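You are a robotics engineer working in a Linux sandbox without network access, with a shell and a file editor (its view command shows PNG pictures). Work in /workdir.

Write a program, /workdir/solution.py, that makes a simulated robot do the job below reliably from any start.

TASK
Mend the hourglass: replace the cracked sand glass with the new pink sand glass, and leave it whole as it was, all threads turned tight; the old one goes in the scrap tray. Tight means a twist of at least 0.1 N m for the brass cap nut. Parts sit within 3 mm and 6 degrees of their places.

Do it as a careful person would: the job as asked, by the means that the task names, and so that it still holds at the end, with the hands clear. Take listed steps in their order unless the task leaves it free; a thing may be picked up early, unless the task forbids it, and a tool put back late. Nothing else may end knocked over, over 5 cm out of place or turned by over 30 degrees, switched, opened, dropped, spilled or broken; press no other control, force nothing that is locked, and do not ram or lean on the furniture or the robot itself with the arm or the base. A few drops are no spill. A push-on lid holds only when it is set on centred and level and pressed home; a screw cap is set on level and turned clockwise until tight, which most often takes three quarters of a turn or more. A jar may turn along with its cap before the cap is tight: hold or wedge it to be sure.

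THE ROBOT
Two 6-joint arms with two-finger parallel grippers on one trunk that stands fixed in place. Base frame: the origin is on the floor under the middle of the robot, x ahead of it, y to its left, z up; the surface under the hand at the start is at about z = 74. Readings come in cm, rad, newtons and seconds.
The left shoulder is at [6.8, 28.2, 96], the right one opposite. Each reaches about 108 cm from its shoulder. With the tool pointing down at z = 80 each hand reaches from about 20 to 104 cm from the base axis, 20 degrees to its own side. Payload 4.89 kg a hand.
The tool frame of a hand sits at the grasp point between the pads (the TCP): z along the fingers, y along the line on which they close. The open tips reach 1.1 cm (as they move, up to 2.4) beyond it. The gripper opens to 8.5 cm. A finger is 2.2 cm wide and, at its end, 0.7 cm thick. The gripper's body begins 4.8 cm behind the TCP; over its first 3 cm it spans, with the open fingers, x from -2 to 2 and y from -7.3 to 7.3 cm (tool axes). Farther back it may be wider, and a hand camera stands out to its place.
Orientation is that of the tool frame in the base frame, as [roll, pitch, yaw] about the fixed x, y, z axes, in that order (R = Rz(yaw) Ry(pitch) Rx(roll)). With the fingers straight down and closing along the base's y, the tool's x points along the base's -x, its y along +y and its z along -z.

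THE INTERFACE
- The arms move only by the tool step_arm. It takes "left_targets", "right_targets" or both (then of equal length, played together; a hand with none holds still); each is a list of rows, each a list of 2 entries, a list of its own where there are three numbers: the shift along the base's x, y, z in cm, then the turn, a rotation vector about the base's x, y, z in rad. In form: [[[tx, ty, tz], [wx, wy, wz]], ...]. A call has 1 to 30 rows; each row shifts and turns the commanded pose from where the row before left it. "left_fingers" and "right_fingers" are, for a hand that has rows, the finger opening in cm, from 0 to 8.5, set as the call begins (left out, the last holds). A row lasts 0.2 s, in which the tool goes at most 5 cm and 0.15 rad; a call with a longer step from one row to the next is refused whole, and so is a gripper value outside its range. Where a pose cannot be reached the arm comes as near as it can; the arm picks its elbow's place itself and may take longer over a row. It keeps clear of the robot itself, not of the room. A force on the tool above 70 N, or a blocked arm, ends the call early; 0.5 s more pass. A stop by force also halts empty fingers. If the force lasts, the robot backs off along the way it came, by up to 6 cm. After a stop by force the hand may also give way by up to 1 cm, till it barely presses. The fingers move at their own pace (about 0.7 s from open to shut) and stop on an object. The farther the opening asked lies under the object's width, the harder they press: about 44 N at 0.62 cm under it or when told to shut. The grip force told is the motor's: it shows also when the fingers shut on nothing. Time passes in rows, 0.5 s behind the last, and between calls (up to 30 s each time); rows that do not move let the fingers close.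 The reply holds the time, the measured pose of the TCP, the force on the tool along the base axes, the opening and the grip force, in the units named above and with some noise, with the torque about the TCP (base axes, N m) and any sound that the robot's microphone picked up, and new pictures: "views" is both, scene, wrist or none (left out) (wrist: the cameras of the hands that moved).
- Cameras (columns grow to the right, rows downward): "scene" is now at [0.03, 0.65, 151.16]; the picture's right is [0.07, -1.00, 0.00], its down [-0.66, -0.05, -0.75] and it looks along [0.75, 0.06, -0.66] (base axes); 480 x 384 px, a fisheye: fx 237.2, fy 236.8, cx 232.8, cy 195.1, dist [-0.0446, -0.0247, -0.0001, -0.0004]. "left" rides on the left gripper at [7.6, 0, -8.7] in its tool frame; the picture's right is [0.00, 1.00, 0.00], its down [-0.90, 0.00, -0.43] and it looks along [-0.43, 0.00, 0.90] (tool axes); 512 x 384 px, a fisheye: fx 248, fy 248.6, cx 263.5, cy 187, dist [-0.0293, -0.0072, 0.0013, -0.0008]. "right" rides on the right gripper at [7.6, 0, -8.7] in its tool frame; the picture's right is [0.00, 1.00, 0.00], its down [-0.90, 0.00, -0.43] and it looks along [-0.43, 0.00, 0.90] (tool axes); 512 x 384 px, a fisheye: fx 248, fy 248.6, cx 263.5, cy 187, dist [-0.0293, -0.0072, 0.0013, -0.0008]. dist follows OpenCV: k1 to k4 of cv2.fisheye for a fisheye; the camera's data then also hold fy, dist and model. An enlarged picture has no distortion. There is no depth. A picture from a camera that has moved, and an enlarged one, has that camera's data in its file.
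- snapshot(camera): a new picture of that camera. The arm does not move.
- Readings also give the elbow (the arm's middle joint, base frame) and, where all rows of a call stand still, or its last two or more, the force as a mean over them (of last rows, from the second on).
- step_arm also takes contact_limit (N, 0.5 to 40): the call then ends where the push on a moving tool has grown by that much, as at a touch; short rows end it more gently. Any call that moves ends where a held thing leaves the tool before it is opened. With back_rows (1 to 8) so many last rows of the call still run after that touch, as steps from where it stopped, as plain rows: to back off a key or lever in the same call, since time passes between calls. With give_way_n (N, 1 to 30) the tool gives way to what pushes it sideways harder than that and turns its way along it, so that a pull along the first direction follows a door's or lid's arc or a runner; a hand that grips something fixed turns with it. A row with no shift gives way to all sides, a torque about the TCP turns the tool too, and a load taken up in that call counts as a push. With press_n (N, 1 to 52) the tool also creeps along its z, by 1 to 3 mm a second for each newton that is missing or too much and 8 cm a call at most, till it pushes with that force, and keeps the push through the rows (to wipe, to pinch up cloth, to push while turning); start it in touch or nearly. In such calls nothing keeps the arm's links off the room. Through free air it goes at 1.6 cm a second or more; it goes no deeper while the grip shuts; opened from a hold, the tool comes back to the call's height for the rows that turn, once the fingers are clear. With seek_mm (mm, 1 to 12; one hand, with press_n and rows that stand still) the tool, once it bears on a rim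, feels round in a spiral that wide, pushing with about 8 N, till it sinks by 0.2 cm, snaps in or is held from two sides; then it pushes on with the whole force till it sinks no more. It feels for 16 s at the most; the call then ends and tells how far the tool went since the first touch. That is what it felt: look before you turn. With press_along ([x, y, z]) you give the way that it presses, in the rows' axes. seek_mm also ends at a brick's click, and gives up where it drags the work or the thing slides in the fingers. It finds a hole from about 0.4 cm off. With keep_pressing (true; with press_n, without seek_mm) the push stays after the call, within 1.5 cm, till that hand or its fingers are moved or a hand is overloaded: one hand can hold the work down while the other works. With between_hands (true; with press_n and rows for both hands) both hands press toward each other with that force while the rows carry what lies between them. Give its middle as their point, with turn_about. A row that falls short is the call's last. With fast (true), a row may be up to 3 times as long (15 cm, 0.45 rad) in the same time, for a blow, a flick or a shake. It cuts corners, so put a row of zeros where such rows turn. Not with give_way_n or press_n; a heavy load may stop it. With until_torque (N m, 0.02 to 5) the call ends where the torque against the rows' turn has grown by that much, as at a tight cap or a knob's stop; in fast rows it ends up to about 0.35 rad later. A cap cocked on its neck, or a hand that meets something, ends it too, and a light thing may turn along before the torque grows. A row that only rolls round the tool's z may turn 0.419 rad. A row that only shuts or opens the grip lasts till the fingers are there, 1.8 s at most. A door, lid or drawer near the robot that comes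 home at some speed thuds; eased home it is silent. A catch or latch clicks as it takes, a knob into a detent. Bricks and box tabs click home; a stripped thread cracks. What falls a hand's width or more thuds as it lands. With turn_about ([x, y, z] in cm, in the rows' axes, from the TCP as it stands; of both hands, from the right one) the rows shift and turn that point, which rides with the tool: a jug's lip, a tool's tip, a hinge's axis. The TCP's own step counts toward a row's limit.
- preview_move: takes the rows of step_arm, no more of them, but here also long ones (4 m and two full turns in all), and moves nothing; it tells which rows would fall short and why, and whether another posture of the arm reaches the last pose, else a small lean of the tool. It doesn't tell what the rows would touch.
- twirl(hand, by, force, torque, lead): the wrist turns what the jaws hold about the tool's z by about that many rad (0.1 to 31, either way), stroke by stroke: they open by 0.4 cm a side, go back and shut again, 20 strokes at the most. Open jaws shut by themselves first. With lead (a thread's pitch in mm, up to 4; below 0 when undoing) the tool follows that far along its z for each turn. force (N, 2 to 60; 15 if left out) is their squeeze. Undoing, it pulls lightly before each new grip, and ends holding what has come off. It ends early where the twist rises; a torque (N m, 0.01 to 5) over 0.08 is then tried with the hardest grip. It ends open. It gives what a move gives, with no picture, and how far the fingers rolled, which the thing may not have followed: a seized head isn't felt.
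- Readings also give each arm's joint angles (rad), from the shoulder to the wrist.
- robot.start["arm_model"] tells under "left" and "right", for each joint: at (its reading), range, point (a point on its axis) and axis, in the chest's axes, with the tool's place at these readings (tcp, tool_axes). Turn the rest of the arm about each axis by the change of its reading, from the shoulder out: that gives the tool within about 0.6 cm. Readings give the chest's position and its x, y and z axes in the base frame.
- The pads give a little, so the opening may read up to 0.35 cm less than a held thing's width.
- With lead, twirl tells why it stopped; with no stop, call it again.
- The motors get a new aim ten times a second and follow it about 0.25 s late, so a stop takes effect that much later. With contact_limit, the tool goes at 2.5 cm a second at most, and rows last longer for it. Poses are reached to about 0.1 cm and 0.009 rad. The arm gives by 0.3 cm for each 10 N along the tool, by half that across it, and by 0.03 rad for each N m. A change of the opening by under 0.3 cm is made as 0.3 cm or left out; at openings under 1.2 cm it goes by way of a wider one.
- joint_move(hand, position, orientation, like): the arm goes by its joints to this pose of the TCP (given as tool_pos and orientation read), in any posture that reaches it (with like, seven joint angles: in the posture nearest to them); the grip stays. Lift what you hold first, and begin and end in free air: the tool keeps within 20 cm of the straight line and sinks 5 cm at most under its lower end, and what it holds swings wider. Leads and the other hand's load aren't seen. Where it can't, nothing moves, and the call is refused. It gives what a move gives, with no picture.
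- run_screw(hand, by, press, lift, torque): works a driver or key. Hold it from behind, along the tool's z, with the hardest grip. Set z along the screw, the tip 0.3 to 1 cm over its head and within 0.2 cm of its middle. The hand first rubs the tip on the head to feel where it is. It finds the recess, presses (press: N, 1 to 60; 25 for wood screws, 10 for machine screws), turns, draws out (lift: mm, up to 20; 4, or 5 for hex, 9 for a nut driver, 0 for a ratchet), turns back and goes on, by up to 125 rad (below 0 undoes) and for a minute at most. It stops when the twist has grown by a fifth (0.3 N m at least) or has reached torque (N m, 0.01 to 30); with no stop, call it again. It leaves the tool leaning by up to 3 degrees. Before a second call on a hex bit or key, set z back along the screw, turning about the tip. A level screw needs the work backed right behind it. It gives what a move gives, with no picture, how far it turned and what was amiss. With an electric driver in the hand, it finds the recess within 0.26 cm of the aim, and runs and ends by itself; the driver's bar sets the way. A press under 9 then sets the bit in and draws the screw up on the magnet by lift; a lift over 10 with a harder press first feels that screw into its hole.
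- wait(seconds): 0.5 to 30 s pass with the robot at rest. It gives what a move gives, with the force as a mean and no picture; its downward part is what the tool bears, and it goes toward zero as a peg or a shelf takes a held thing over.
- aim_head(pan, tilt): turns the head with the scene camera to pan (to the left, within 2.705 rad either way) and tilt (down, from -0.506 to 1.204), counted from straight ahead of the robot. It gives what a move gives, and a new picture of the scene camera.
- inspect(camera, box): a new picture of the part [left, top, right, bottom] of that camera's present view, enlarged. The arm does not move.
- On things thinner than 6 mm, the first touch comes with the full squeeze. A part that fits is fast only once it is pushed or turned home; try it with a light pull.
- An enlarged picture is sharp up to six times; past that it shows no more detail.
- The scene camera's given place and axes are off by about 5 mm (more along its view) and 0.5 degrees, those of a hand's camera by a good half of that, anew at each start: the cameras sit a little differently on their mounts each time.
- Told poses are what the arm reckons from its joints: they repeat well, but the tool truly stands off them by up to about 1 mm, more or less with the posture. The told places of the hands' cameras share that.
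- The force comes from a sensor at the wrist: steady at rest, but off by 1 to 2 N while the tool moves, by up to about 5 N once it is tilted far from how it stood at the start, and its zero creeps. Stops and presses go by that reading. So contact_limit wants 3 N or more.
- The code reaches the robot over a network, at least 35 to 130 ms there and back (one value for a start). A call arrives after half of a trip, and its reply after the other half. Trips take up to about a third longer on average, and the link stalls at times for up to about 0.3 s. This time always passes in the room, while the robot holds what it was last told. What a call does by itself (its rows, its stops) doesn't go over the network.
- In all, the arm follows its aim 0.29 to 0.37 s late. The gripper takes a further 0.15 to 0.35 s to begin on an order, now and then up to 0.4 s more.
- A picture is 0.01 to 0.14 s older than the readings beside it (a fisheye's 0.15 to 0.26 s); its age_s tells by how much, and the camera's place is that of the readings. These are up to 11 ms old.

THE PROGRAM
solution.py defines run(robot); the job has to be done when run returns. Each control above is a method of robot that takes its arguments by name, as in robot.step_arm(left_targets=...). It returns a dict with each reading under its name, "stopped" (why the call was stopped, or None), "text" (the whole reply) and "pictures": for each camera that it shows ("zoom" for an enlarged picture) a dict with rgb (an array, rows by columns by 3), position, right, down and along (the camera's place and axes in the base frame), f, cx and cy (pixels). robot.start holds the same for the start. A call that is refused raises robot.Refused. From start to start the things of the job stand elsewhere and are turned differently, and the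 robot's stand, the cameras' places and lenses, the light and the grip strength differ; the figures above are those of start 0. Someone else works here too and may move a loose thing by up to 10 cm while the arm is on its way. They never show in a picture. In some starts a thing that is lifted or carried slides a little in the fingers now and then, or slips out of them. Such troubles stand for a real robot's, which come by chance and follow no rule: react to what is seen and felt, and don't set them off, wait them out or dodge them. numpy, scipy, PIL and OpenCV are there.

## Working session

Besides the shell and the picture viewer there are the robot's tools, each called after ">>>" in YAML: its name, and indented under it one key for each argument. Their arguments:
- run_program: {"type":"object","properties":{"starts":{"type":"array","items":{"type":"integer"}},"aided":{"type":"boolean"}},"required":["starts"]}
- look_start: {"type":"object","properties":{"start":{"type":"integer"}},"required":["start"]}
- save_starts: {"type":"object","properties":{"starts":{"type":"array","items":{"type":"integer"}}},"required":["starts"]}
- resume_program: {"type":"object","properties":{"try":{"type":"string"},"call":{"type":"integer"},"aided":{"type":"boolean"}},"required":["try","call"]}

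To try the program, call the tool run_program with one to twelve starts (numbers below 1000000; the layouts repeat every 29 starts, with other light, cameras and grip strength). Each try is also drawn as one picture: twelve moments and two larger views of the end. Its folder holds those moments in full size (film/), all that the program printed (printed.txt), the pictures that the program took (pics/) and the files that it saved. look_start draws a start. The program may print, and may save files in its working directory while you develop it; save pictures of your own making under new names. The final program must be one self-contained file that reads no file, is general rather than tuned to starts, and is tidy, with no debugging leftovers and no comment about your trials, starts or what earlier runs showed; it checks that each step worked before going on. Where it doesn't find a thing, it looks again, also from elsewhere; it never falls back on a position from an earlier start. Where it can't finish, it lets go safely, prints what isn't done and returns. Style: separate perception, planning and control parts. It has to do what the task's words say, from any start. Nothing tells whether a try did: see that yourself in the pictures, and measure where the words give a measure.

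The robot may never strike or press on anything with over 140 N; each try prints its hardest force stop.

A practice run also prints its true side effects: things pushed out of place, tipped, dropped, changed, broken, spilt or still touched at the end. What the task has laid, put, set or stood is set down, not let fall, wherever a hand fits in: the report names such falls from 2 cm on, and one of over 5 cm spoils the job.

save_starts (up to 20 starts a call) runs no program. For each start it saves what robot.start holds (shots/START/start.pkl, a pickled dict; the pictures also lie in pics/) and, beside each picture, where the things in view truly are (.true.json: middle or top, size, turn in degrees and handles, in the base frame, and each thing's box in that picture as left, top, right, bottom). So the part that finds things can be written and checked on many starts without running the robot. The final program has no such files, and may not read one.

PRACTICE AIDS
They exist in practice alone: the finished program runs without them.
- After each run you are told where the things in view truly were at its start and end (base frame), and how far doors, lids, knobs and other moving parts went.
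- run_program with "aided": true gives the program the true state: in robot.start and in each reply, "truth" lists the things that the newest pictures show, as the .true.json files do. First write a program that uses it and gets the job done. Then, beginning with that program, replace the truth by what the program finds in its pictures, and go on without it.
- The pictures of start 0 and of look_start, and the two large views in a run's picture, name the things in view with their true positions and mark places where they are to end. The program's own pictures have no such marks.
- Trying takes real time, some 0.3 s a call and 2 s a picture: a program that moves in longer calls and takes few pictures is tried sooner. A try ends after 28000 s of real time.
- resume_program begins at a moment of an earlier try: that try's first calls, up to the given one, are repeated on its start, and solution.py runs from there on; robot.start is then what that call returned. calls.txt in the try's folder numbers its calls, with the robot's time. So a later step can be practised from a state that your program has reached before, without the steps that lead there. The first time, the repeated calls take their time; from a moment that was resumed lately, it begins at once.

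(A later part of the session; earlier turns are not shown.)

```bash
cd /workdir && sed -n 1,100p runs/051_start119/log.txt | cut -c1-260
```

```text
== STEP find the things 0
[1] survey.go l t=1.5 p=[45.96, 38.02, 110.01] tilt=[ 2. -4.] q6=-0.244 F=[0.3, -0.7, -0.1] Mz=0.0 w=8.53 g=0.0  
[2] survey.go r t=3.6 p=[45.93, -37.99, 109.99] tilt=[2. 4.] q6=-0.243 F=[0.4, 0.5, -0.2] Mz=0.0 w=8.53 g=0.0  
[5] survey.look.enlarge ZOOM {'camera': 'scene', 'box': [137, 118, 328, 310]}
   T frame [86.8, 8.9, 83.2] -88.0 0 | pink [92.5, 22.1, 81.2] -88.0 0 | plate [86.8, 8.9, 90.7] -88.0 0 | nut [91.5, 9.0, 91.9] -88.0 0 | nut [84.4, 12.9, 91.9] -88.0 0 | nut [84.6, 4.8, 91.9] -88.0 0 | cracked [86.8, 8.9, 83.0] -88.0 0 | tray [90.4, -11.0, 7
   FIT base [87.03  8.87 74.63] yaw 1.7 tilt 0.0 d=[ 0.15 -0.09 -0.07] s=0.64 err= w=0.0 base:0.57 knob:0.61 nut0:0.57 nut1:0.52 nut2:0.62 plate:0.84 post0:0.46 post1:0.84 post2:0.77 shoulder1:0.61 shoulder2:0.53
   FIT base [89.29  8.97 74.28] yaw 1.2 tilt 0.0 d=[-0.15 -0.63 -0.42] s=0.33 err= w=0.0 base:0.35 knob:0.33 nut0:0.43 nut1:0.37 nut2:0.24 plate:0.19 post0:0.21 post1:0.30 post2:0.69 shoulder1:0.40 shoulder2:0.02
   FIT base [99.94 12.8  75.05] yaw 34.0 tilt 0.0 d=[0.26 0.   0.35] s=0.23 err= w=0.0 base:0.06 knob:0.40 nut0:0.36 nut1:0.09 nut2:0.26 plate:0.23 post0:0.20 post1:0.24 post2:0.15 shoulder1:0.04
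   FIT glass [88.33 -7.11 74.89] yaw 0.0 tilt 0.0 d=[ 0.23 -0.51  0.19] s=0.16 err= w=0.0 glass:0.17 sand:0.14
   FIT glass [ 88.63 -17.96  74.83] yaw 0.0 tilt 0.0 d=[0.28 0.02 0.13] s=0.15 err= w=0.0 glass:0.10 sand:0.24
   FIT glass [92.76 21.99 74.58] yaw 0.0 tilt 0.0 d=[ 0.21 -0.11 -0.12] s=0.65 err= w=0.0 glass:0.56 sand:0.83
STATE 1 choose a place to work call 5
== STEP choose a place to work 3.6
[7] travel.cross.go l t=16.7 p=[68.56, 4.64, 99.08] tilt=[ 3. -2.] q6=0.354 F=[-0.3, -0.4, 0.1] Mz=-0.01 w=1.51 g=0.0  
[8] choose_work_place.travel.go l t=23.7 p=[68.57, 4.48, 83.34] tilt=[-7. -2.] q6=0.356 F=[0.3, 0.2, 0.0] Mz=0.0 w=1.51 g=0.1  
[9] choose_work_place.travel.go l t=27.2 p=[68.54, 4.45, 78.49] tilt=[ 2. -2.] q6=0.358 F=[0.1, 0.0, 0.0] Mz=0.02 w=1.51 g=0.1  
[10] choose_work_place.go l t=31.1 p=[68.54, 4.36, 76.42] tilt=[ 2. -2.] q6=0.358 F=[-0.1, 0.0, 0.0] Mz=0.02 w=1.51 g=0.0 STOP stopped in row 17 (left hand): the force on the tool changed by as much as was asked; the commanded pose now lies on the row's line, 
[11] choose_work_place.rise.go l t=32.6 p=[68.5, 4.39, 79.4] tilt=[3. 8.] q6=0.353 F=[0.4, -0.4, -0.9] Mz=-0.01 w=1.51 g=0.1  
STATE 2 bring the hourglass near call 11
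== STEP bring the hourglass near 32.6
[12] preview [19.9  3.9 19.3 -0.   0.  -0.4] left hand would fall short: row 2 (row 2: joint 3 at its end (1 is at the shoulder); short
[15] travel.cross.go l t=34.7 p=[68.48, 4.41, 98.95] tilt=[5. 8.] q6=0.353 F=[0.2, -0.1, -0.6] Mz=0.0 w=1.51 g=0.1  
[17] travel.cross.go l t=36.6 p=[86.36, 9.16, 98.99] tilt=[ 91. -44.] q6=-0.159 F=[-0.1, -0.7, -0.3] Mz=0.02 w=8.53 g=0.0  
[19] view_round.look.enlarge ZOOM {'camera': 'left', 'box': [162, 65, 366, 269]}
   T frame [86.8, 8.9, 83.2] -88.0 0 | pink [92.5, 22.1, 81.2] -88.0 0 | plate [86.8, 8.9, 90.7] -88.0 0 | nut [91.5, 9.0, 91.9] -88.0 0 | nut [84.4, 12.9, 91.9] -88.0 0 | nut [84.6, 4.8, 91.9] -88.0 0 | cracked [86.8, 8.9, 83.0] -88.0 0 | tray [90.4, -11.0, 7
   FIT base [86.91  8.96 74.88] yaw 1.8 tilt 0.0 d=[-0.12  0.08  0.18] s=0.60 err= w=8.53 base:0.44 knob:0.62 nut0:0.58 nut1:0.70 nut2:0.53 plate:0.71 post1:0.11
[20] bring_hourglass_near.calibrate.wind l t=40.1 p=[86.39, 9.14, 99.08] tilt=[ 90. -48.] q6=2.101 F=[0.2, -0.7, -0.7] Mz=0.01 w=8.53 g=0.0  
[22] view_round.look.enlarge ZOOM {'camera': 'left', 'box': [155, 70, 377, 292]}
   T frame [86.8, 8.9, 83.2] -88.0 0 | pink [92.5, 22.1, 81.2] -88.0 0 | plate [86.8, 8.9, 90.7] -88.0 0 | nut [91.5, 9.0, 91.9] -88.0 0 | nut [84.4, 12.9, 91.9] -88.0 0 | nut [84.6, 4.8, 91.9] -88.0 0 | cracked [86.8, 8.9, 83.0] -88.0 0 | tray [90.4, -11.0, 7
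[23] bring_hourglass_near.calibrate.wind l t=44.3 p=[86.39, 9.16, 99.08] tilt=[ 91. -43.] q6=-2.103 F=[-0.1, -0.6, 0.1] Mz=0.02 w=8.53 g=0.1  
[25] view_round.look.enlarge ZOOM {'camera': 'left', 'box': [151, 69, 369, 288]}
   T frame [86.8, 8.9, 83.2] -88.0 0 | pink [92.5, 22.1, 81.2] -88.0 0 | plate [86.8, 8.9, 90.7] -88.0 0 | nut [91.5, 9.0, 91.9] -88.0 0 | nut [84.4, 12.9, 91.9] -88.0 0 | nut [84.6, 4.8, 91.9] -88.0 0 | cracked [86.8, 8.9, 83.0] -88.0 0 | tray [90.4, -11.0, 7
[26] bring_hourglass_near.calibrate.wind l t=47.6 p=[86.4, 9.13, 99.05] tilt=[ 96. -42.] q6=-0.002 F=[-0.1, -0.5, -0.5] Mz=0.01 w=8.53 g=0.0  
[28] view_round.look.enlarge ZOOM {'camera': 'left', 'box': [153, 51, 381, 279]}
   T frame [86.8, 8.9, 83.2] -88.0 0 | pink [92.5, 22.1, 81.2] -88.0 0 | plate [86.8, 8.9, 90.7] -88.0 0 | nut [91.5, 9.0, 91.9] -88.0 0 | nut [84.4, 12.9, 91.9] -88.0 0 | nut [84.6, 4.8, 91.9] -88.0 0 | cracked [86.8, 8.9, 83.0] -88.0 0 | tray [90.4, -11.0, 7
[30] bring_hourglass_near.calibrate.go l t=50.2 p=[80.83, 11.42, 105.03] tilt=[ 97. -44.] q6=-0.014 F=[0.1, -0.4, -0.7] Mz=0.0 w=8.53 g=0.0  
[32] view_round.look.enlarge ZOOM {'camera': 'left', 'box': [170, 92, 345, 266]}
   T frame [86.8, 8.9, 83.2] -88.0 0 | pink [92.5, 22.1, 81.2] -88.0 0 | plate [86.8, 8.9, 90.7] -88.0 0 | nut [91.5, 9.0, 91.9] -88.0 0 | nut [84.4, 12.9, 91.9] -88.0 0 | nut [84.6, 4.8, 91.9] -88.0 0 | cracked [86.8, 8.9, 83.0] -88.0 0 | tray [90.4, -11.0, 7
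   FIT base [86.68  8.85 74.9 ] yaw 1.8 tilt 0.0 d=[-0.05 -0.02  0.2 ] s=0.60 err= w=8.53 base:0.60 knob:0.49 nut0:0.65 nut1:0.54 nut2:0.53 plate:0.74
   FIT base [86.68  8.85 74.9 ] yaw 1.8 tilt 0.0 d=[ 0.03 -0.37  0.2 ] s=0.60 err= w=8.53 base:0.60 knob:0.49 nut0:0.65 nut1:0.54 nut2:0.53 plate:0.73
   FIT base [86.68  8.85 74.9 ] yaw 1.8 tilt 0.0 d=[ 0.3  -0.02  0.2 ] s=0.60 err= w=8.53 base:0.60 knob:0.49 nut0:0.65 nut1:0.54 nut2:0.53 plate:0.73
   FIT base [86.92  8.71 74.91] yaw 1.8 tilt 0.0 d=[0.01 0.01 0.21] s=0.57 err= w=8.53 base:0.55 knob:0.30 nut0:0.60 nut1:0.57 nut2:0.58 plate:0.68
   FIT base [86.92  8.71 74.91] yaw 1.8 tilt 0.0 d=[0.1  0.35 0.21] s=0.57 err= w=8.53 base:0.55 knob:0.30 nut0:0.60 nut1:0.57 nut2:0.58 plate:0.68
   FIT base [86.92  8.71 74.91] yaw 1.8 tilt 0.0 d=[0.35 0.01 0.21] s=0.57 err= w=8.53 base:0.55 knob:0.30 nut0:0.60 nut1:0.57 nut2:0.58 plate:0.68
   FIT base [86.9   8.97 74.9 ] yaw 1.8 tilt 0.0 d=[-0.1   0.01  0.2 ] s=0.62 err= w=8.53 base:0.55 knob:0.67 nut0:0.61 nut1:0.65 nut2:0.55 plate:0.74 post1:0.11
   FIT base [86.9   8.97 74.9 ] yaw 1.8 tilt 0.0 d=[-0.47  0.01  0.2 ] s=0.62 err= w=8.53 base:0.55 knob:0.67 nut0:0.61 nut1:0.66 nut2:0.55 plate:0.74 post1:0.11
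   FIT base [86.9   8.97 74.9 ] yaw 1.8 tilt 0.0 d=[-0.2   0.38  0.2 ] s=0.62 err= w=8.53 base:0.55 knob:0.67 nut0:0.61 nut1:0.66 nut2:0.55 plate:0.74 post1:0.11
   FIT base [86.89  8.95 74.91] yaw 1.8 tilt 0.1 d=[-0.11  0.09  0.21] s=0.61 err= w=8.53 base:0.47 knob:0.58 nut0:0.60 nut1:0.72 nut2:0.56 plate:0.70 post1:0.41 post2:0.37
   FIT base [86.89  8.95 74.91] yaw 1.8 tilt 0.1 d=[-0.49  0.09  0.21] s=0.61 err= w=8.53 base:0.46 knob:0.58 nut0:0.60 nut1:0.71 nut2:0.56 plate:0.70 post1:0.42 post2:0.36
   FIT base [86.89  8.95 74.91] yaw 1.8 tilt 0.1 d=[ 0.27 -0.01  0.21] s=0.61 err= w=8.53 base:0.46 knob:0.58 nut0:0.60 nut1:0.72 nut2:0.56 plate:0.70 post1:0.42 post2:0.37
   FIT base [86.85  8.84 74.7 ] yaw 1.8 tilt 0.0 d=[-0.    0.01 -0.  ] s=0.60 err=[-0.1958, -0.1096, 0.168, 0.0004, 0.0023, 0.0009] w=8.53 base:0.58 knob:0.50 nut0:0.61 nut1:0.61 nut2:0.56 plate:0.69 post1:0.37 post2:0.37
   FIT base [86.84  8.84 74.7 ] yaw 1.8 tilt 0.1 d=[-0.01  0.   -0.  ] s=0.60 err=[-0.1989, -0.1084, 0.1682, 0.0004, 0.0025, 0.0012] w=8.53 base:0.59 knob:0.50 nut0:0.61 nut1:0.61 nut2:0.56 plate:0.69 post1:0.37 post2:0.36
[33] preview [ 7.4 -3.1 -6.   0.1  0.1 -0.2] left hand would fall short: row 2 (row 2: joint 3 at its end (1 is at the shoulder); short
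[34] preview [ 7.4 -3.1 -6.   0.1  0.1 -0.4] left hand would fall short: row 2 (row 2: joint 3 at its end (1 is at the shoulder); short
[35] preview [ 7.4 -3.1 -6.   0.   0.1  0.1] left hand would fall short: row 2 (row 2: joint 3 at its end (1 is at the shoulder); short
[36] preview [ 7.4 -3.1 -6.   0.1  0.1 -0.7] left hand would fall short: row 2 (row 2: joint 3 at its end (1 is at the shoulder); short
[37] preview [ 7.4 -3.1 -6.   0.   0.1  0.3] left hand would fall short: row 2 (row 2: joint 3 at its end (1 is at the shoulder); short
[38] preview [ 7.4 -3.1 -6.   0.1  0.1 -0.9] left hand would fall short: row 2 (row 2: joint 3 at its end (1 is at the shoulder); short
[39] preview [ 7.4 -3.1 -6.   0.   0.1  0.6] left hand would fall short: row 2 (row 2: joint 3 at its end (1 is at the shoulder); short
[40] preview [ 7.4 -3.1 -6.   0.1  0.1 -1.2] left hand would fall short: row 2 (row 2: joint 3 at its end (1 is at the shoulder); short
[41] preview [ 7.4 -3.1 -6.  -0.   0.1  0.8] left hand would fall short: row 2 (row 2: joint 3 at its end (1 is at the shoulder); short
[44] travel.cross.go l t=84.5 p=[86.66, 8.9, 99.09] tilt=[ 95. -35.] q6=-0.157 F=[0.2, -0.2, -0.3] Mz=0.01 w=3.64 g=0.2  
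[46] view_round.look.enlarge ZOOM {'camera': 'left', 'box': [162, 60, 365, 264]}
   T frame [86.8, 8.9, 83.2] -88.0 0 | pink [92.5, 22.1, 81.2] -88.0 0 | plate [86.8, 8.9, 90.7] -88.0 0 | nut [91.5, 9.0, 91.9] -88.0 0 | nut [84.4, 12.9, 91.9] -88.0 0 | nut [84.6, 4.8, 91.9] -88.0 0 | cracked [86.8, 8.9, 83.0] -88.0 0 | tray [90.4, -11.0, 7
   FIT base [86.85  8.8  74.69] yaw 1.8 tilt 0.0 d=[ 0.01 -0.04 -0.01] s=0.59 err= w=3.64 base:0.57 knob:0.63 nut0:0.54 nut1:0.66 nut2:0.51 plate:0.70 post1:0.14
[47] preview [ 1.6 -0.7 -0.1  0.   0.1 -0. ] left hand would fall short: row 2 (row 2: the arm is stretched; short by 0.5 cm and 0.017 
[48] preview [ 1.6 -0.7 -0.1  0.   0.1 -0.3] left hand would fall short: row 2 (row 2: joint 3 at its end (1 is at the shoulder); short
[49] preview [ 1.6 -0.7 -0.1  0.   0.1  0.2] left hand would fall short: row 2 (row 2: joint 3 at its end (1 is at the shoulder); short
[50] preview [ 1.6 -0.7 -0.1  0.1  0.1 -0.5] left hand would fall short: row 2 (row 2: joint 3 at its end (1 is at the shoulder); short
[51] preview [ 1.6 -0.7 -0.1  0.   0.1  0.5] left hand would fall short: row 2 (row 2: joint 3 at its end (1 is at the shoulder); short
[52] preview [ 1.6 -0.7 -0.1  0.1  0.1 -0.7] left hand would fall short: row 2 (row 2: joint 3 at its end (1 is at the shoulder); short
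[53] preview [ 1.6 -0.7 -0.1 -0.   0.1  0.7] left hand would fall short: row 2 (row 2: joint 3 at its end (1 is at the shoulder); short
[54] preview [ 1.6 -0.7 -0.1  0.1  0.1 -1. ] left hand would fall short: row 2 (row 2: joint 3 at its end (1 is at the shoulder); short
[55] preview [ 1.6 -0.7 -0.1 -0.   0.1  1. ] left hand would fall short: row 2 (row 2: joint 3 at its end (1 is at the shoulder); short
[57] pick_up.take.go l t=88.3 p=[86.7, 8.9, 98.13] tilt=[ 86. -43.] q6=-0.159 F=[-0.2, -0.5, 0.0] Mz=0.03 w=3.64 g=0.0  
[58] pick_up.take.go l t=91.0 p=[86.72, 8.89, 93.61] tilt=[ 95. -34.] q6=-0.157 F=[-0.3, -0.5, 0.0] Mz=0.02 w=3.64 g=0.0  
[59] take.close_on.set_fingers l t=92.3 p=[86.73, 8.92, 93.61] tilt=[ 96. -32.] q6=-0.157 F=[-0.2, 0.9, 0.4] Mz=0.04 w=2.09 g=36.2  
[60] pick_up.rise.go l t=93.7 p=[86.74, 8.91, 94.36] tilt=[ 94. -32.] q6=-0.157 F=[-0.5, 0.2, -9.2] Mz=0.0 w=2.09 g=36.3  
[62] view_round.look.enlarge ZOOM {'camera': 'left', 'box': [123, 47, 411, 335]}
   T frame [86.9, 8.9, 84.1] -88.0 0 | pink [92.5, 22.1, 81.2] -88.0 0 | plate [86.9, 8.9, 91.6] -88.0 0 | nut [91.6, 9.0, 92.8] -88.0 0 | nut [84.4, 12.9, 92.8] -88.0 0 | nut [84.6, 4.8, 92.8] -88.0 0 | cracked [86.9, 8.9, 83.9] -88.0 0 | tray [90.4, -11.0, 7
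   FIT base [86.84  8.8  75.55] yaw 1.8 tilt 0.2 d=[-0.02 -0.09  0.1 ] s=0.52 err= w=2.09 base:0.74 knob:0.35 nut0:0.53 nut1:0.57 nut2:0.50 plate:0.61 post1:0.17
   FIT base [86.84  8.8  75.55] yaw 1.8 tilt 0.2 d=[-0.02 -0.09  0.1 ] s=0.52 err= w=2.09 base:0.73 knob:0.36 nut0:0.52 nut1:0.57 nut2:0.50 plate:0.61 post1:0.17
   HOLD hourglass shift [ 0.04 -0.02  0.03] turn [ 0.42  0.09 -0.09] at [ 0.08 -0.1   1.94]
[64] travel.cross.go l t=103.6 p=[68.38, 4.56, 94.55] tilt=[ 94. -32.] q6=-0.033 F=[0.2, -0.2, -9.7] Mz=0.0 w=2.09 g=36.3  
[65] set_down.travel.go l t=104.5 p=[68.38, 4.65, 94.13] tilt=[101. -32.] q6=-0.033 F=[0.4, -0.5, -9.6] Mz=0.01 w=2.09 g=35.9  
[67] view_round.look.enlarge ZOOM {'camera': 'left', 'box': [123, 47, 410, 334]}
   T frame [68.5, 4.6, 83.7] -88.0 0 | pink [92.5, 22.1, 81.2] -88.0 0 | plate [68.5, 4.6, 91.2] -88.0 0 | nut [73.2, 4.8, 92.5] -88.0 0 | nut [66.0, 8.6, 92.4] -88.0 0 | nut [66.2, 0.5, 92.4] -88.0 0 | cracked [68.6, 4.6, 83.5] -88.0 0 | tray [90.4, -11.0, 75
   FIT base [68.6   4.58 75.19] yaw 1.7 tilt 0.3 d=[0.08 0.06 0.  ] s=0.54 err= w=2.09 base:0.60 knob:0.34 nut0:0.52 nut1:0.58 nut2:0.53 plate:0.66 post1:0.30
   FIT base [68.68  4.55 75.19] yaw 1.7 tilt 0.6 d=[0.15 0.03 0.01] s=0.54 err= w=2.09 base:0.69 knob:0.34 nut0:0.56 nut1:0.58 nut2:0.53 plate:0.62 post1:0.28
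   HOLD hourglass shift [-0.    0.01  0.01] turn [-0.11  0.    0.06] at [ 0.07 -0.09  1.96]
[68] bring_hourglass_near.set_down.go l t=107.0 p=[68.39, 4.54, 93.72] tilt=[101. -32.] q6=-0.031 F=[0.2, -0.2, -9.3] Mz=0.02 w=2.09 g=36.1  
[69] set_down.lower.go l t=109.9 p=[68.41, 4.71, 92.98] tilt=[ 99. -39.] q6=-0.037 F=[0.9, -0.5, -7.8] Mz=-0.02 w=2.09 g=36.3 STOP stopped in row 11 (left hand): the force on the tool changed by as much as was asked; the commanded pose now lies on the row's li
[70] set_down.let_go.set_fingers l t=111.2 p=[68.4, 4.71, 92.99] tilt=[ 99. -39.] q6=-0.038 F=[0.0, -0.7, -0.3] Mz=0.0 w=3.56 g=0.1  
[71] set_down.let_go.go l t=113.1 p=[68.44, 4.7, 98.54] tilt=[ 99. -39.] q6=-0.037 F=[-0.2, -0.6, -0.4] Mz=0.0 w=3.56 g=0.0  
[73] view_round.look.enlarge ZOOM {'camera': 'left', 'box': [160, 59, 363, 261]}
   T frame [68.6, 4.6, 82.5] -89.0 0 | pink [92.5, 22.1, 81.2] -88.0 0 | plate [68.6, 4.6, 90.0] -89.0 0 | nut [73.3, 4.7, 91.2] -89.0 0 | nut [66.2, 8.6, 91.2] -89.0 0 | nut [66.3, 0.5, 91.2] -89.0 0 | cracked [68.6, 4.6, 82.3] -89.0 0 | tray [90.4, -11.0, 75
   FIT base [68.65  4.53 73.98] yaw 1.5 tilt 0.0 d=[ 0.1   0.04 -0.02] s=0.59 err= w=3.56 base:0.49 knob:0.60 nut0:0.59 nut1:0.64 nut2:0.53 plate:0.70 post1:0.23
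STATE 3 check the left camera call 73
== STEP check the left camera 113.1
[76] travel.cross.go l t=116.5 p=[68.61, 4.44, 97.99] tilt=[-3.  0.] q6=-0.183 F=[-0.1, 0.2, 0.1] Mz=0.0 w=8.53 g=0.0  
```

```bash
cd /workdir && cat src/f_control.py src/g_skills.py
```

```text
# ---------------------------------------------------------------------------
# Control: the robot's head and hands
# ---------------------------------------------------------------------------

STILL = [[0.0, 0.0, 0.0], [0.0, 0.0, 0.0]]


class Link:
    """Passes calls to the robot and keeps its newest readings."""

    def __init__(self, robot):
        self.robot, self.readings, self.at_rest = robot, dict(robot.start), True

    def call(self, control, **arguments):
        try:
            reply = getattr(self.robot, control)(**arguments)
        except self.robot.Refused as refusal:
            raise Trouble(f"the robot refused {control}: {refusal}") from refusal
        if control != "preview_move":
            self.readings.update(reply)
            self.at_rest = control not in ("step_arm", "aim_head")
        return reply

    def enlarge(self, camera, lens, pose, points):
        """An enlarged picture of the part of a fisheye camera's view that holds these points."""
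        if not self.at_rest:
            self.call("wait", seconds=0.5)
        local = pose.into(points)
        off_axis = np.maximum(np.linalg.norm(local[:, :2], axis=1), 1e-6)
        angle = np.minimum(np.arctan2(off_axis, local[:, 2]), 0.9)
        angle *= np.polyval([*lens.get("dist", [])[::-1], 1], angle ** 2)
        pixels = [lens["cx"], lens["cy"]] + lens["f"] * local[:, :2] * (angle / off_axis)[:, None]
        size = np.array(np.shape(lens["rgb"])[1::-1]) - 1
        half = np.clip(np.ptp(pixels, axis=0).max() / 2 + 8, 45, size.min() / 2)
        middle = np.clip((pixels.min(axis=0) + pixels.max(axis=0)) / 2, half, size - half)
        box = [int(value) for value in (*(middle - half), *(middle + half))]
        return self.call("inspect", camera=camera, box=box)["pictures"]["zoom"]


class Head:
    def __init__(self, link):
        self.link, self.lens = link, link.readings["pictures"]["scene"]

    def look(self, centre, radius):
        """Turns to a point and returns a view of the level disc round it."""
        sight = centre - camera_pose(self.lens).place
        self.lens = self.link.call("aim_head", pan=float(bearing(sight)),
                                   tilt=float(np.arctan2(-sight[2], span(sight))))["pictures"]["scene"]
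        picture = self.link.enlarge("scene", self.lens, camera_pose(self.lens), circle(centre, radius))
        return View(picture, np.zeros(6), 0.8)


class Hand:
    def __init__(self, link, name):
        self.link, self.name = link, name
        self.lens = link.readings["pictures"][name]
        self.mount = self.pose.inverse() @ camera_pose(self.lens)
        self.mount_error, self.calibrated = np.zeros(6), False
        model = link.readings["arm_model"][name]
        self.root = np.array(model["point"][0]) + link.readings["chest position"]
        self.wrist_sense = np.sign(np.dot(model["axis"][-1], self.pose.axes[:, 2]))
        self.part = self.grip = self.hold = None    # what it carries, how, and that part's pose in the tool frame

    def reading(self, what):
        return self.link.readings[f"{self.name}_{what}"]

    @property
    def pose(self):
        return Pose(np.array(self.reading("tool_pos"), float),
                    Rotation.from_euler("xyz", self.reading("orientation")).as_matrix())

    @property
    def opening(self):
        return self.reading("grip_width")

    @property
    def roll(self):
        """Angle of the wrist, clockwise from the middle of its range."""
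        return self.wrist_sense * self.reading("joint angles")[-1]

    def felt_twist(self, count):
        """Mean of some readings of the torque with which the fingers, at rest, turn something clockwise."""
        return np.mean([self.link.call("wait", seconds=0.5)[f"{self.name}_moment"][2] for _ in range(count)])

    def outward(self, point):
        return bearing(point - self.root)

    def look(self, points):
        picture = self.link.enlarge(self.name, self.lens, self.pose @ self.mount, points)
        self.check_grip()
        return View(picture, self.mount_error, 0.04 if self.calibrated else 0.4,
                    camera_pose(picture) @ self.mount.inverse(), self.opening)

    def unwinding(self, goal):
        """The turn to the middle of the wrist's range, if the direct turn to a goal would pass its end."""
        return UP * self.roll * (abs(self.roll - turn_between(self.pose.axes, goal.axes)[2]) > 2.9)

    def reaches(self, goal, spare=1.5):
        shift, first = goal.place + spare * heading(self.outward(goal.place)) - self.pose.place, self.unwinding(goal)
        rows = np.array([[np.zeros(3), first], [shift, turn_between(turned(first) @ self.pose.axes, goal.axes)]])
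        return "fall short" not in self.link.call("preview_move", **{f"{self.name}_targets": rows.tolist()})["text"]

    def first_in_reach(self, goals):
        for goal in goals:
            if self.reaches(goal):
                return goal
        raise Trouble(f"a place is out of the {self.name} arm's reach")

    def drawn_in(self, goal):
        """The pose itself if it is in reach, else one that is nearer to the arm's root."""
        poses = (goal.shifted(-back * heading(self.outward(goal.place))) for back in np.arange(0, 21, 3))
        return next((pose for pose in poses if span(pose.place - self.root) < 72 or self.reaches(pose, 0.5)), goal)

    def is_gripping(self):
        return abs(self.opening - self.grip.width) < 0.6 and self.reading("grip_force") > 3

    def check_grip(self):
        if self.part and not self.is_gripping():
            part, self.part = self.part, None
            part.pose, part.state = self.pose @ self.hold, ASTRAY
            raise Trouble(f"the {part.name} has left the fingers")

    def play(self, rows, fingers=None, **limits):
        """Runs rows. Returns whether one of the limits ended them; any other stop is trouble."""
        for first in range(0, len(rows), 30):
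            arguments = {f"{self.name}_targets": np.array(rows[first:first + 30], float).tolist(), **limits}
            if fingers is not None:
                arguments[f"{self.name}_fingers"] = float(fingers)
            stop = self.link.call("step_arm", **arguments)["stopped"]
            self.check_grip()
            if stop and limits and ("changed by" in stop or "torque grew" in stop):
                return True
            if stop:
                raise Trouble(f"the {self.name} arm was stopped ({stop})")
        return False

    def set_fingers(self, opening):
        self.play([STILL], opening)

    def go(self, goal, pace=3.0, fingers=None, touch=None):
        """Goes straight to a pose, pace cm in a row. Returns whether it met a force of touch on the way."""
        shift, turn = goal.place - self.pose.place, turn_between(self.pose.axes, goal.axes)
        count = int(max(np.linalg.norm(shift) / pace, np.linalg.norm(turn) / 0.14)) + 1
        limits = {"contact_limit": touch} if touch else {}
        return self.play([[shift / count, turn / count]] * count, fingers, **limits)

    def rise(self, height, pace=1.0, touch=None):
        return self.go(self.pose.shifted(UP * height), pace, touch=touch)

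    def settle(self, goal, point=np.zeros(3), within=0.06):
        """Corrects the pose until a point of the tool frame is where the goal puts it."""
        for _ in range(3):
            if span(goal.out(point) - self.pose.out(point)) < within and abs(goal.place[2] - self.pose.place[2]) < 0.15:
                break
            self.go(goal, 0.5)

    def swing(self, angle, rise=0.0, pace=0.41, about=None, **limits):
        """Turns clockwise, seen from above, about the vertical through the TCP or another point."""
        count = int(abs(angle) / (pace if about is None else min(pace, 0.14))) + 1
        arm = np.zeros(3) if about is None else self.pose.place - about
        path = np.array([turned(-UP * angle * k / count) @ arm for k in range(count + 1)])
        return self.play([[step + UP * rise / count, -UP * angle / count] for step in np.diff(path, axis=0)], **limits)

    def wind(self, roll):
        """Rolls the wrist to this angle."""
        axis, angle = self.pose.axes[:, 2], roll - self.roll
        if lean_of(self.pose.axes) < 0.02:
            axis = -UP
        count = int(abs(angle) / 0.41) + 1
        self.play([[np.zeros(3), axis * angle / count]] * count)


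# ---------------------------------------------------------------------------
# Control: skills that join looking, planning and moving
# ---------------------------------------------------------------------------

TABLE_MIDDLE = np.array([76.0, 0.0, 74.0])      # roughly: where to look first
TABLE_RADIUS = 42.0
REST = {"left": Pose(np.array([46.0, 38.0, 110.0]), FINGERS_DOWN),
        "right": Pose(np.array([46.0, -38.0, 110.0]), FINGERS_DOWN)}
FREE_HEIGHT = 25.0      # over the table: there the empty hand passes over everything
EASY_REACH = 78.0       # from an arm's root: there the hand stands upright with room to spare
MOUNT_DOUBT = np.array([0.3, 0.3, 0.3, 0.006, 0.006, 0.006])
FEELERS = [np.zeros(3), np.zeros(3), *circle(np.zeros(3), 0.09, 4)]


class Workshop:
    def __init__(self, robot):
        self.link = Link(robot)
        self.head, self.left, self.right = Head(self.link), Hand(self.link, "left"), Hand(self.link, "right")
        self.scene = Scene(TABLE_MIDDLE[2])
        self.bad_spots = []

    # Moving about

    def cross(self, hand, goal, fingers=None):
        """Up, and across to a pose over the goal: high with an empty hand, no higher than needed with a part."""
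        points, floor = hand_hull(max(hand.opening, fingers or 0)), self.scene.table_level + FREE_HEIGHT
        heavy = hand.part is self.scene.frame
        if hand.part:
            carried = hand.part.hull(hand.hold)
            points, fingers = np.vstack([points, carried]), None
            floor = self.scene.board_level + (0.9 if heavy else 4.5) + goal.place[2] - goal.out(carried)[:, 2].min()
        if span(goal.place - hand.pose.place) < 3:
            floor = 0.0
        table = (TABLE_MIDDLE, np.inf, self.scene.table_level + 0.8)
        first, last = crossing(points, hand.pose, goal, floor, self.scene.obstacles(1.5) + [table])
        pace, climb = 2.0 if hand.part else 4.0, first.place[2] - hand.pose.place[2]
        if climb > 0.3:
            within = hand.drawn_in(first)
            if span(within.place - first.place) > 0:
                hand.rise(min(climb, 5.0), pace)
            hand.go(within, pace)
        if hand.go(hand.drawn_in(last), 0.7 if heavy else pace, fingers, touch=8 * heavy):
            raise Trouble("the hourglass met something on its way")

    def travel(self, hand, goal, fingers=None):
        if goal is not REST[hand.name]:
            self.make_way_for(hand)
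        if hand.unwinding(goal).any():
            self.cross(hand, hand.pose.nudged(np.r_[np.zeros(3), hand.unwinding(goal)]))
        self.cross(hand, goal, fingers)
        for pose in (goal.shifted(UP * min(hand.pose.place[2] - goal.place[2], 5.0)), goal):
            if np.linalg.norm(pose.place - hand.pose.place) > 0.4 and hand.go(pose, 1.0, touch=6):
                raise Trouble("something is in the hand's way")

    def withdraw(self, hand):
        if np.linalg.norm(hand.pose.place - REST[hand.name].place) > 1:
            self.travel(hand, REST[hand.name])

    def make_way_for(self, hand):
        self.withdraw(self.right if hand is self.left else self.left)

    # Looking

    def view_round(self, hand, part, points):
        """A view of these points that knows what may hide the part."""
        view = hand.look(points)
        if part.state == HELD:
            return view
        view.blockers = [(other.shape, other.pose) for other in self.scene.loose(part)
                         if other is not self.scene.frame or part.state == RESTING]
        if hand.part:
            solid = [Lathe("held", lathe.profile[1:-1], lathe.at) for lathe in hand.part.round_pieces]
            view.blockers.append((solid, view.tool @ hand.hold))
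        return view

    def view_of(self, hand, part, margin=0.6):
        return self.view_round(hand, part, np.vstack([circle(point, margin, 4) for point in part.hull(part.pose)]))

    def measure(self, hand, part, thorough=False):
        """Updates the pose of a resting part from where the hand is now. Returns whether it was there."""
        view, levels = self.view_of(hand, part), self.scene.levels(part.place)
        fit = track(view, part)
        if thorough or not is_sure(fit, part):
            where = (view, part, part.place, 4.0, levels, self.scene.taken(part))
            fit = best_of([fit, spot(*where, part.postures)], part)
            leaning = spot(*where, (UPRIGHT,) if fit else (UPRIGHT, *part.leanings), LOOSE)
            if leaning and leaning.score > (fit.score + 0.1 if fit else 0.38):
                part.pose = leaning.pose
                return True
        if fit:
            part.seen_at(fit.pose, levels)
        return fit is not None

    def measure_stud(self, hand, seat):
        offset = stud_offset(hand.look(circle(seat.place, 1.0)), seat)
        if offset is not None:
            self.scene.frame.pose = self.scene.frame.pose.shifted(offset)

    def views_from_afar(self, hand, part):
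        """Views, each with its middle: of the part's last place from several sides, along the table, from the head."""
        last = at_height(part.place, self.scene.table_level)
        stations = [(last, side) for side in (0.0, 0.9, -0.9, 2.0, -2.0)]
        stations += [(at_height(TABLE_MIDDLE + [-4, y, 0], last[2]), 0.0) for y in (0, 20, -20, 40, -40)]
        for centre, side in stations if not hand.part or hand.part in self.scene.nuts else ():
            yaw = hand.outward(centre) + side
            self.travel(hand, hand.drawn_in(Pose(centre + UP * 36 - 9 * heading(yaw), pointing(yaw))), OPEN)
            yield self.view_round(hand, part, circle(centre, 24.0)), centre
        self.withdraw(hand)
        yield self.head.look(TABLE_MIDDLE, TABLE_RADIUS), last

    def search(self, hand, part):
        """Looks for a part that is not where it was."""
        scene = self.scene
        scene.note(part, RESTING)
        for view, centre in self.views_from_afar(hand, part):
            fit = spot_stray(view, scene, part, centre)
            if fit:
                part.seen_at(fit.pose, scene.levels(fit.pose.out(part.centre)))
                if view.tool is None or self.measure(hand, part, thorough=True):
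                    return
        scene.note(part, ASTRAY)
        part.start_afresh()
        raise Trouble(f"the {part.name} is nowhere to be seen")

    def find(self, hand, part, vantage, fingers=None):
        """Brings the hand to vantage(pose of the part) and measures the resting part from there."""
        self.make_way_for(hand)
        searched = False
        for _ in range(6):
            if part.state == ASTRAY:
                self.search(hand, part)
                searched = True
            before = part.pose
            self.travel(hand, vantage(before), fingers)
            if not self.measure(hand, part, thorough=searched):
                part.misses += [part.place] * searched
                self.scene.note(part, ASTRAY)
            elif (span(part.place - before.out(part.centre)) < 1.5
                  and angle_between(part.pose.axes[:, 2], before.axes[:, 2]) < 0.3):
                return
        raise Trouble(f"the {part.name} cannot be made out")

    def look_at_frame(self, hand):
        def vantage(frame):
            choices = (pointing(hand.outward(frame.place), lean) for lean in np.arange(0, 0.7, 0.1))
            return hand.first_in_reach(Pose(frame.out(UP * STUD_TOP) - 7.0 * axes[:, 2], axes) for axes in choices)

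        self.find(hand, self.scene.frame, vantage, OPEN)

    def look_for_tray(self):
        """With the head, past the withdrawn hands."""
        for hand in (self.left, self.right):
            self.withdraw(hand)
        seen = spot_tray(self.head.look(self.scene.tray.place, 26.0), self.scene.tray.place, 26.0)
        if not seen:
            raise Trouble("the tray is nowhere to be seen")
        return seen

    def calibrate(self, hand):
        """Learns how the hand's camera really sits, from views all round the frame."""
        frame = self.scene.frame
        self.look_at_frame(hand)
        views = []
        for roll in (-2.1, 2.1, 0.0):
            hand.wind(roll)
            views.append(self.view_of(hand, frame, 1.5))
        hand.go(hand.drawn_in(hand.pose.shifted(6.0 * (UP - heading(hand.outward(frame.pose.place))))))
        views.append(self.view_of(hand, frame, 1.5))
        if not calibrate(views, frame, MOUNT_DOUBT):
            raise Trouble(f"the views of the {hand.name} camera do not agree")
        hand.calibrated = True

    def check_hold(self, hand):
        """Measures how the held part sits in the fingers. If that fails, it is laid aside to be taken anew."""
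        part = hand.part
        part.pose = hand.pose @ hand.hold
        view = self.view_of(hand, part, 1.2)
        fit = fit_loose(view, part, view.tool @ Pose(UP * min(hand.grip.beyond, 2.0)))
        if not fit:
            self.lay_aside(hand)
            raise Trouble(f"the {part.name} cannot be made out in the fingers")
        part.pose, hand.hold = fit.pose, view.tool.inverse() @ fit.pose

    # Taking

    def close_on(self, hand, part, grip, hardest=False):
        hand.grip = grip
        hand.set_fingers(0.0 if hardest else grip.shut)
        if not hand.is_gripping():
            raise Trouble(f"the fingers missed the {part.name}")

    def note_taken(self, hand, part):
        hand.part, hand.hold = part, squared(hand.grip, hand.pose.inverse() @ part.pose)
        part.start_afresh()
        self.scene.note(part, HELD)

    def take(self, hand, part, grip, goal):
        """Comes onto a part and shuts the fingers on it."""
        way = way_out(goal.axes)
        near = goal.shifted(way * min((hand.pose.place - goal.place) @ way, 4.5))
        if hand.go(near, 1.0, grip.open, touch=5) or hand.go(goal, 0.5, touch=4):
            short = (hand.pose.place - goal.place) @ way
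            if short > 0.5:
                raise Trouble(f"the fingers came down on the {part.name}")
            goal = goal.shifted(way * (short + 0.2))
        hand.settle(goal)
        self.close_on(hand, part, grip)
        self.note_taken(hand, part)

    def pick_up(self, hand, part, bound_for):
        """Lifts a loose part as it rests, in a grasp that also reaches the place that it is bound for."""
        def choice():
            for grip, goal in grasp_choices(part, hand.outward(part.place), self.scene):
                before = goal.shifted(way_out(goal.axes) * grip.stand_off)
                onward = bound_for is None or hand.reaches(goal.shifted(bound_for - part.pose.place + UP * 4.0), 2.5)
                if onward and hand.reaches(before):
                    return grip, goal, before
            part.misses.append(part.place)
            self.scene.note(part, ASTRAY)
            raise Trouble(f"the {hand.name} hand cannot get at the {part.name}")

        try:
            self.find(hand, part, lambda _: choice()[2], GRIPS[part.name].usual.open)
            grip, goal, before = choice()
            if np.linalg.norm(turn_between(hand.pose.axes, goal.axes)) > 0.4:
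                self.travel(hand, before)
            self.take(hand, part, grip, goal)
        except Trouble:
            part.foiled += [hand.pose.axes] * (part.state == RESTING)
            raise
        hand.rise(0.9 + max(self.scene.board_level + part.depth(part.pose.axes) - part.pose.place[2], 0.0), 0.4)

    def fetch(self, hand, part, bound_for=None):
        """Ends with a loose part upright in the hand. One that has toppled is first stood up."""
        for _ in range(6):
            if hand.part is not part:
                self.pick_up(hand, part, bound_for)
            self.check_hold(hand)
            if hand.grip is GRIPS[part.name].usual:
                return
            self.turn_over(hand)
        raise Trouble(f"the {part.name} does not stay upright")

    def mend_hold(self, hand):
        """Takes the held part anew from a free spot if it sits too badly in the fingers to go into the frame."""
        part = hand.part
        if not is_fit_for_frame(hand.grip, hand.hold):
            self.park(hand, part.place)
            self.fetch(hand, part)

    def is_in_frame(self, hand, part):
        """Whether the plate or a glass is seen on or about its seat. If so, its pose is updated."""
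        scene, last = self.scene, part.pose
        if part.state in (RESTING, HELD):
            return False
        if part.state == MOUNTED:
            self.look_at_frame(hand)
            last = scene.seat(part)
        part.pose = seat = scene.seat(part)
        if part.state == MOUNTED and part is scene.plate:
            return True
        self.travel(hand, Pose(scene.frame.pose.place + [-3.0, 0.0, 25.8], FINGERS_DOWN), OPEN)
        view = self.view_of(hand, part, 0.6 * part.radius)
        fit = track(view, part)
        if fit and fit.score > 0.4:
            part.rest_at(fit.pose)
            return True
        part.pose = seat.shifted(UP * 1.2)
        fit = fit_loose(view, part, Pose(seat.place))
        if part is scene.plate:
            fit = best_of([fit, spot_hanging(view, part, scene.frame.pose)], part)
        part.pose = fit.pose if fit else last
        if not fit:
            scene.note(part, ASTRAY)
        return fit is not None

    def unhook(self, hand, plate):
        """Takes the plate by its rim from the stud on which it hangs."""
        grip, axis, outward = GRIPS[plate.name].from_above, plate.pose.axes[:, 2], hand.outward(plate.place)
        yaw = outward + wrapped(bearing(axis) + grip.sides[0] - outward, np.pi)
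        goal = grasp(grip, plate.pose, aligning(heading(bearing(axis)), axis) @ pointing(yaw))
        self.travel(hand, goal.shifted(UP * grip.stand_off), grip.open)
        self.take(hand, plate, grip, goal)
        hand.rise(0.6, 0.2)
        hand.go(hand.pose.shifted(3.0 * axis), 0.5)

    def take_out(self, hand, part):
        """Lifts the plate or a glass clear of the studs, or fetches it if it is no longer in the frame."""
        in_frame = self.is_in_frame(hand, part)
        if in_frame and part.posture == LYING:
            self.unhook(hand, part)
        if not in_frame or hand.part:
            return self.fetch(hand, part)
        frame, grip = self.scene.frame.pose, GRIPS[part.name].usual
        goal = grasp(grip, part.pose, axes_in_frame(part, frame, hand.outward(frame.place)))
        self.travel(hand, Pose(at_height(goal.place, frame.place[2] + 22.5), goal.axes), grip.open)
        self.take(hand, part, grip, goal)
        if hand.rise(frame.place[2] + STUD_TOP + 1.0 - part.pose.place[2] - part.heights[0], 0.5, touch=6):
            raise Trouble(f"the {part.name} does not come out")
        self.check_hold(hand)

    # Setting down

    def lower(self, hand, goal):
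        """Lowers the held part onto the goal until it bears. Returns how far over the goal it does."""
        for _ in range(3):
            before = hand.pose.place[2]
            if not hand.go(goal.shifted(UP * -0.6), 0.12, touch=5 if hand.part is self.scene.frame else 3):
                return -0.6
            if hand.pose.place[2] < goal.place[2] + 0.25 or hand.pose.place[2] > before - 0.15:
                break
        return hand.pose.place[2] - goal.place[2]

    def let_go(self, hand, state, clear=5.0):
        part, hand.part = hand.part, None
        part.pose = hand.pose @ hand.hold
        self.scene.note(part, state)
        hand.set_fingers(hand.grip.open)
        hand.go(hand.pose.shifted(way_out(hand.pose.axes) * clear), 1.0)

    def set_down(self, hand, pose, axes, keyed=False):
        """Sets the held part down in a pose, lets go and makes sure that it stays."""
        part = hand.part
        for _ in range(3):
            self.travel(hand, setting(hand.hold, pose.shifted(UP * 1.2), axes, keyed))
            self.check_hold(hand)
            goal = setting(hand.hold, pose, axes, keyed)
            hand.go(goal.shifted(UP * 0.8), 0.5, touch=6)
            if abs(self.lower(hand, goal)) < 0.55:
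                break
        else:
            self.bad_spots.append((pose.place, 5.0))
            raise Trouble(f"the {part.name} found no footing")
        self.let_go(hand, RESTING, hand.grip.stand_off)
        part.rest_at(part.pose, [pose.place[2] - part.depth(pose.axes)])
        if not self.measure(hand, part):
            self.scene.note(part, ASTRAY)
            raise Trouble(f"the {part.name} is not where it was set down")

    def parking(self, hand, wish):
        """A place on the bare table where the hand can come at its part again."""
        scene, part = self.scene, hand.part
        taken = [(other.place, other.radius + (13.0 if other.heights[1] > 5 else part.radius + 4.5))
                 for other in scene.loose()]
        place = free_spot(scene.table, wish, part.radius + 2.5, taken + self.bad_spots, [(hand.root, EASY_REACH)])
        return at_height(place, scene.table_level)

    def park(self, hand, wish):
        place = self.parking(hand, wish)
        self.set_down(hand, hand.part.resting(place, np.eye(3)), pointing(hand.outward(place), hand.grip.lean))

    def lay_aside(self, hand):
        """Lowers the held part onto the table by feel alone, however it hangs in the fingers."""
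        part = hand.part
        pose = part.resting(self.parking(hand, hand.pose.place), (hand.pose @ hand.hold).axes)
        hand.rise(part.radius)
        self.travel(hand, pose.shifted(UP * (part.radius + 2.0)) @ hand.hold.inverse())
        hand.rise(-part.radius - 4.0, 0.15, touch=5)
        self.let_go(hand, RESTING)

    def turning_place(self, hand):
        """A free place, and a heading, at which the held part can be laid and then be stood up."""
        part, grip, inward = hand.part, GRIPS[hand.part.name].to_stand_up, -np.sign(hand.root[1])
        for ahead, aside, swerve in product((50, 44), range(0, 50, 7), (0.3, 0.0, -0.3, 0.7, -0.7)):
            place = self.parking(hand, hand.root + [ahead, inward * aside, 0.0])
            yaw = hand.outward(place) + swerve * inward
            lying = part.resting(place, posed(LYING, yaw))
            goal = grasp(grip, lying, pointing(yaw, grip.lean))
            before = goal.shifted(way_out(goal.axes) * grip.stand_off)
            hull = np.vstack([part.hull(lying), goal.out(hand_hull(grip.open)), before.out(hand_hull(grip.open))])
            on_table = self.scene.room(lying.out(UP * part.heights[1])) > 1.0
            if on_table and is_clear(hull, self.scene.obstacles(1.5)) and hand.reaches(before):
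                return place, yaw
        raise Trouble(f"there is no room to stand the {part.name} up")

    def turn_over(self, hand):
        """Sets down a toppled part, one step nearer to standing upright."""
        part, grip, grips = hand.part, hand.grip, GRIPS[hand.part.name]
        place, yaw = self.turning_place(hand)
        if grip is grips.to_stand_up:
            turn, axes = posed(UPRIGHT), pointing(yaw, grip.lean + LYING)
        elif grip is grips.to_lay_down:
            turn, axes = posed(LYING, yaw + np.pi), pointing(yaw, grip.lean - LYING)
        else:
            turn, axes = posed(LYING, yaw), turned(UP * (yaw - bearing(part.pose.axes[:, 2]))) @ hand.pose.axes
        self.set_down(hand, part.resting(place, turn), axes)

    def insert(self, hand, rest, lead_in, clear, aside=0.0):
        """Brings the held part over the frame and lowers it until it bears, at the height rest over its seat.

        It is looked at from the height clear, with the hand aside if the part would hide the frame,
        and goes straight down from the height lead_in.
        """
        scene, part = self.scene, hand.part

        def over(frame, height):
            seat, axes = scene.seat(part, frame), axes_in_frame(part, frame, hand.outward(frame.place))
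            if not part.is_round:
                spin = bearing(axes @ hand.hold.axes[:, 0]) - seat.yaw
                seat = Pose.upright(seat.place, seat.yaw + spin - wrapped(spin, TURN / 3))
            return setting(hand.hold, seat.shifted(UP * height), axes, keyed=not part.is_round)

        for feeler in FEELERS:
            self.find(hand, scene.frame, lambda frame: over(frame, clear).shifted(
                aside * heading(hand.outward(frame.place))))
            if aside:
                self.travel(hand, over(scene.frame.pose, clear))
            self.check_hold(hand)
            if not is_fit_for_frame(hand.grip, hand.hold):
                raise Trouble(f"the {part.name} has slid in the fingers")
            if part in scene.nuts:
                self.measure_stud(hand, scene.seat(part))
            above, goal = (over(scene.frame.pose, height).shifted(feeler) for height in (lead_in, rest))
            hand.go(over(scene.frame.pose, clear), 0.5)
            if not hand.go(above, 0.5, touch=4):
                hand.settle(above, hand.hold.place, 0.05)
                if abs(self.lower(hand, goal)) < 0.25:
                    return
            hand.rise(over(scene.frame.pose, clear).place[2] - hand.pose.place[2], 0.5, touch=8)
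        raise Trouble(f"the {part.name} does not go into its place")
```

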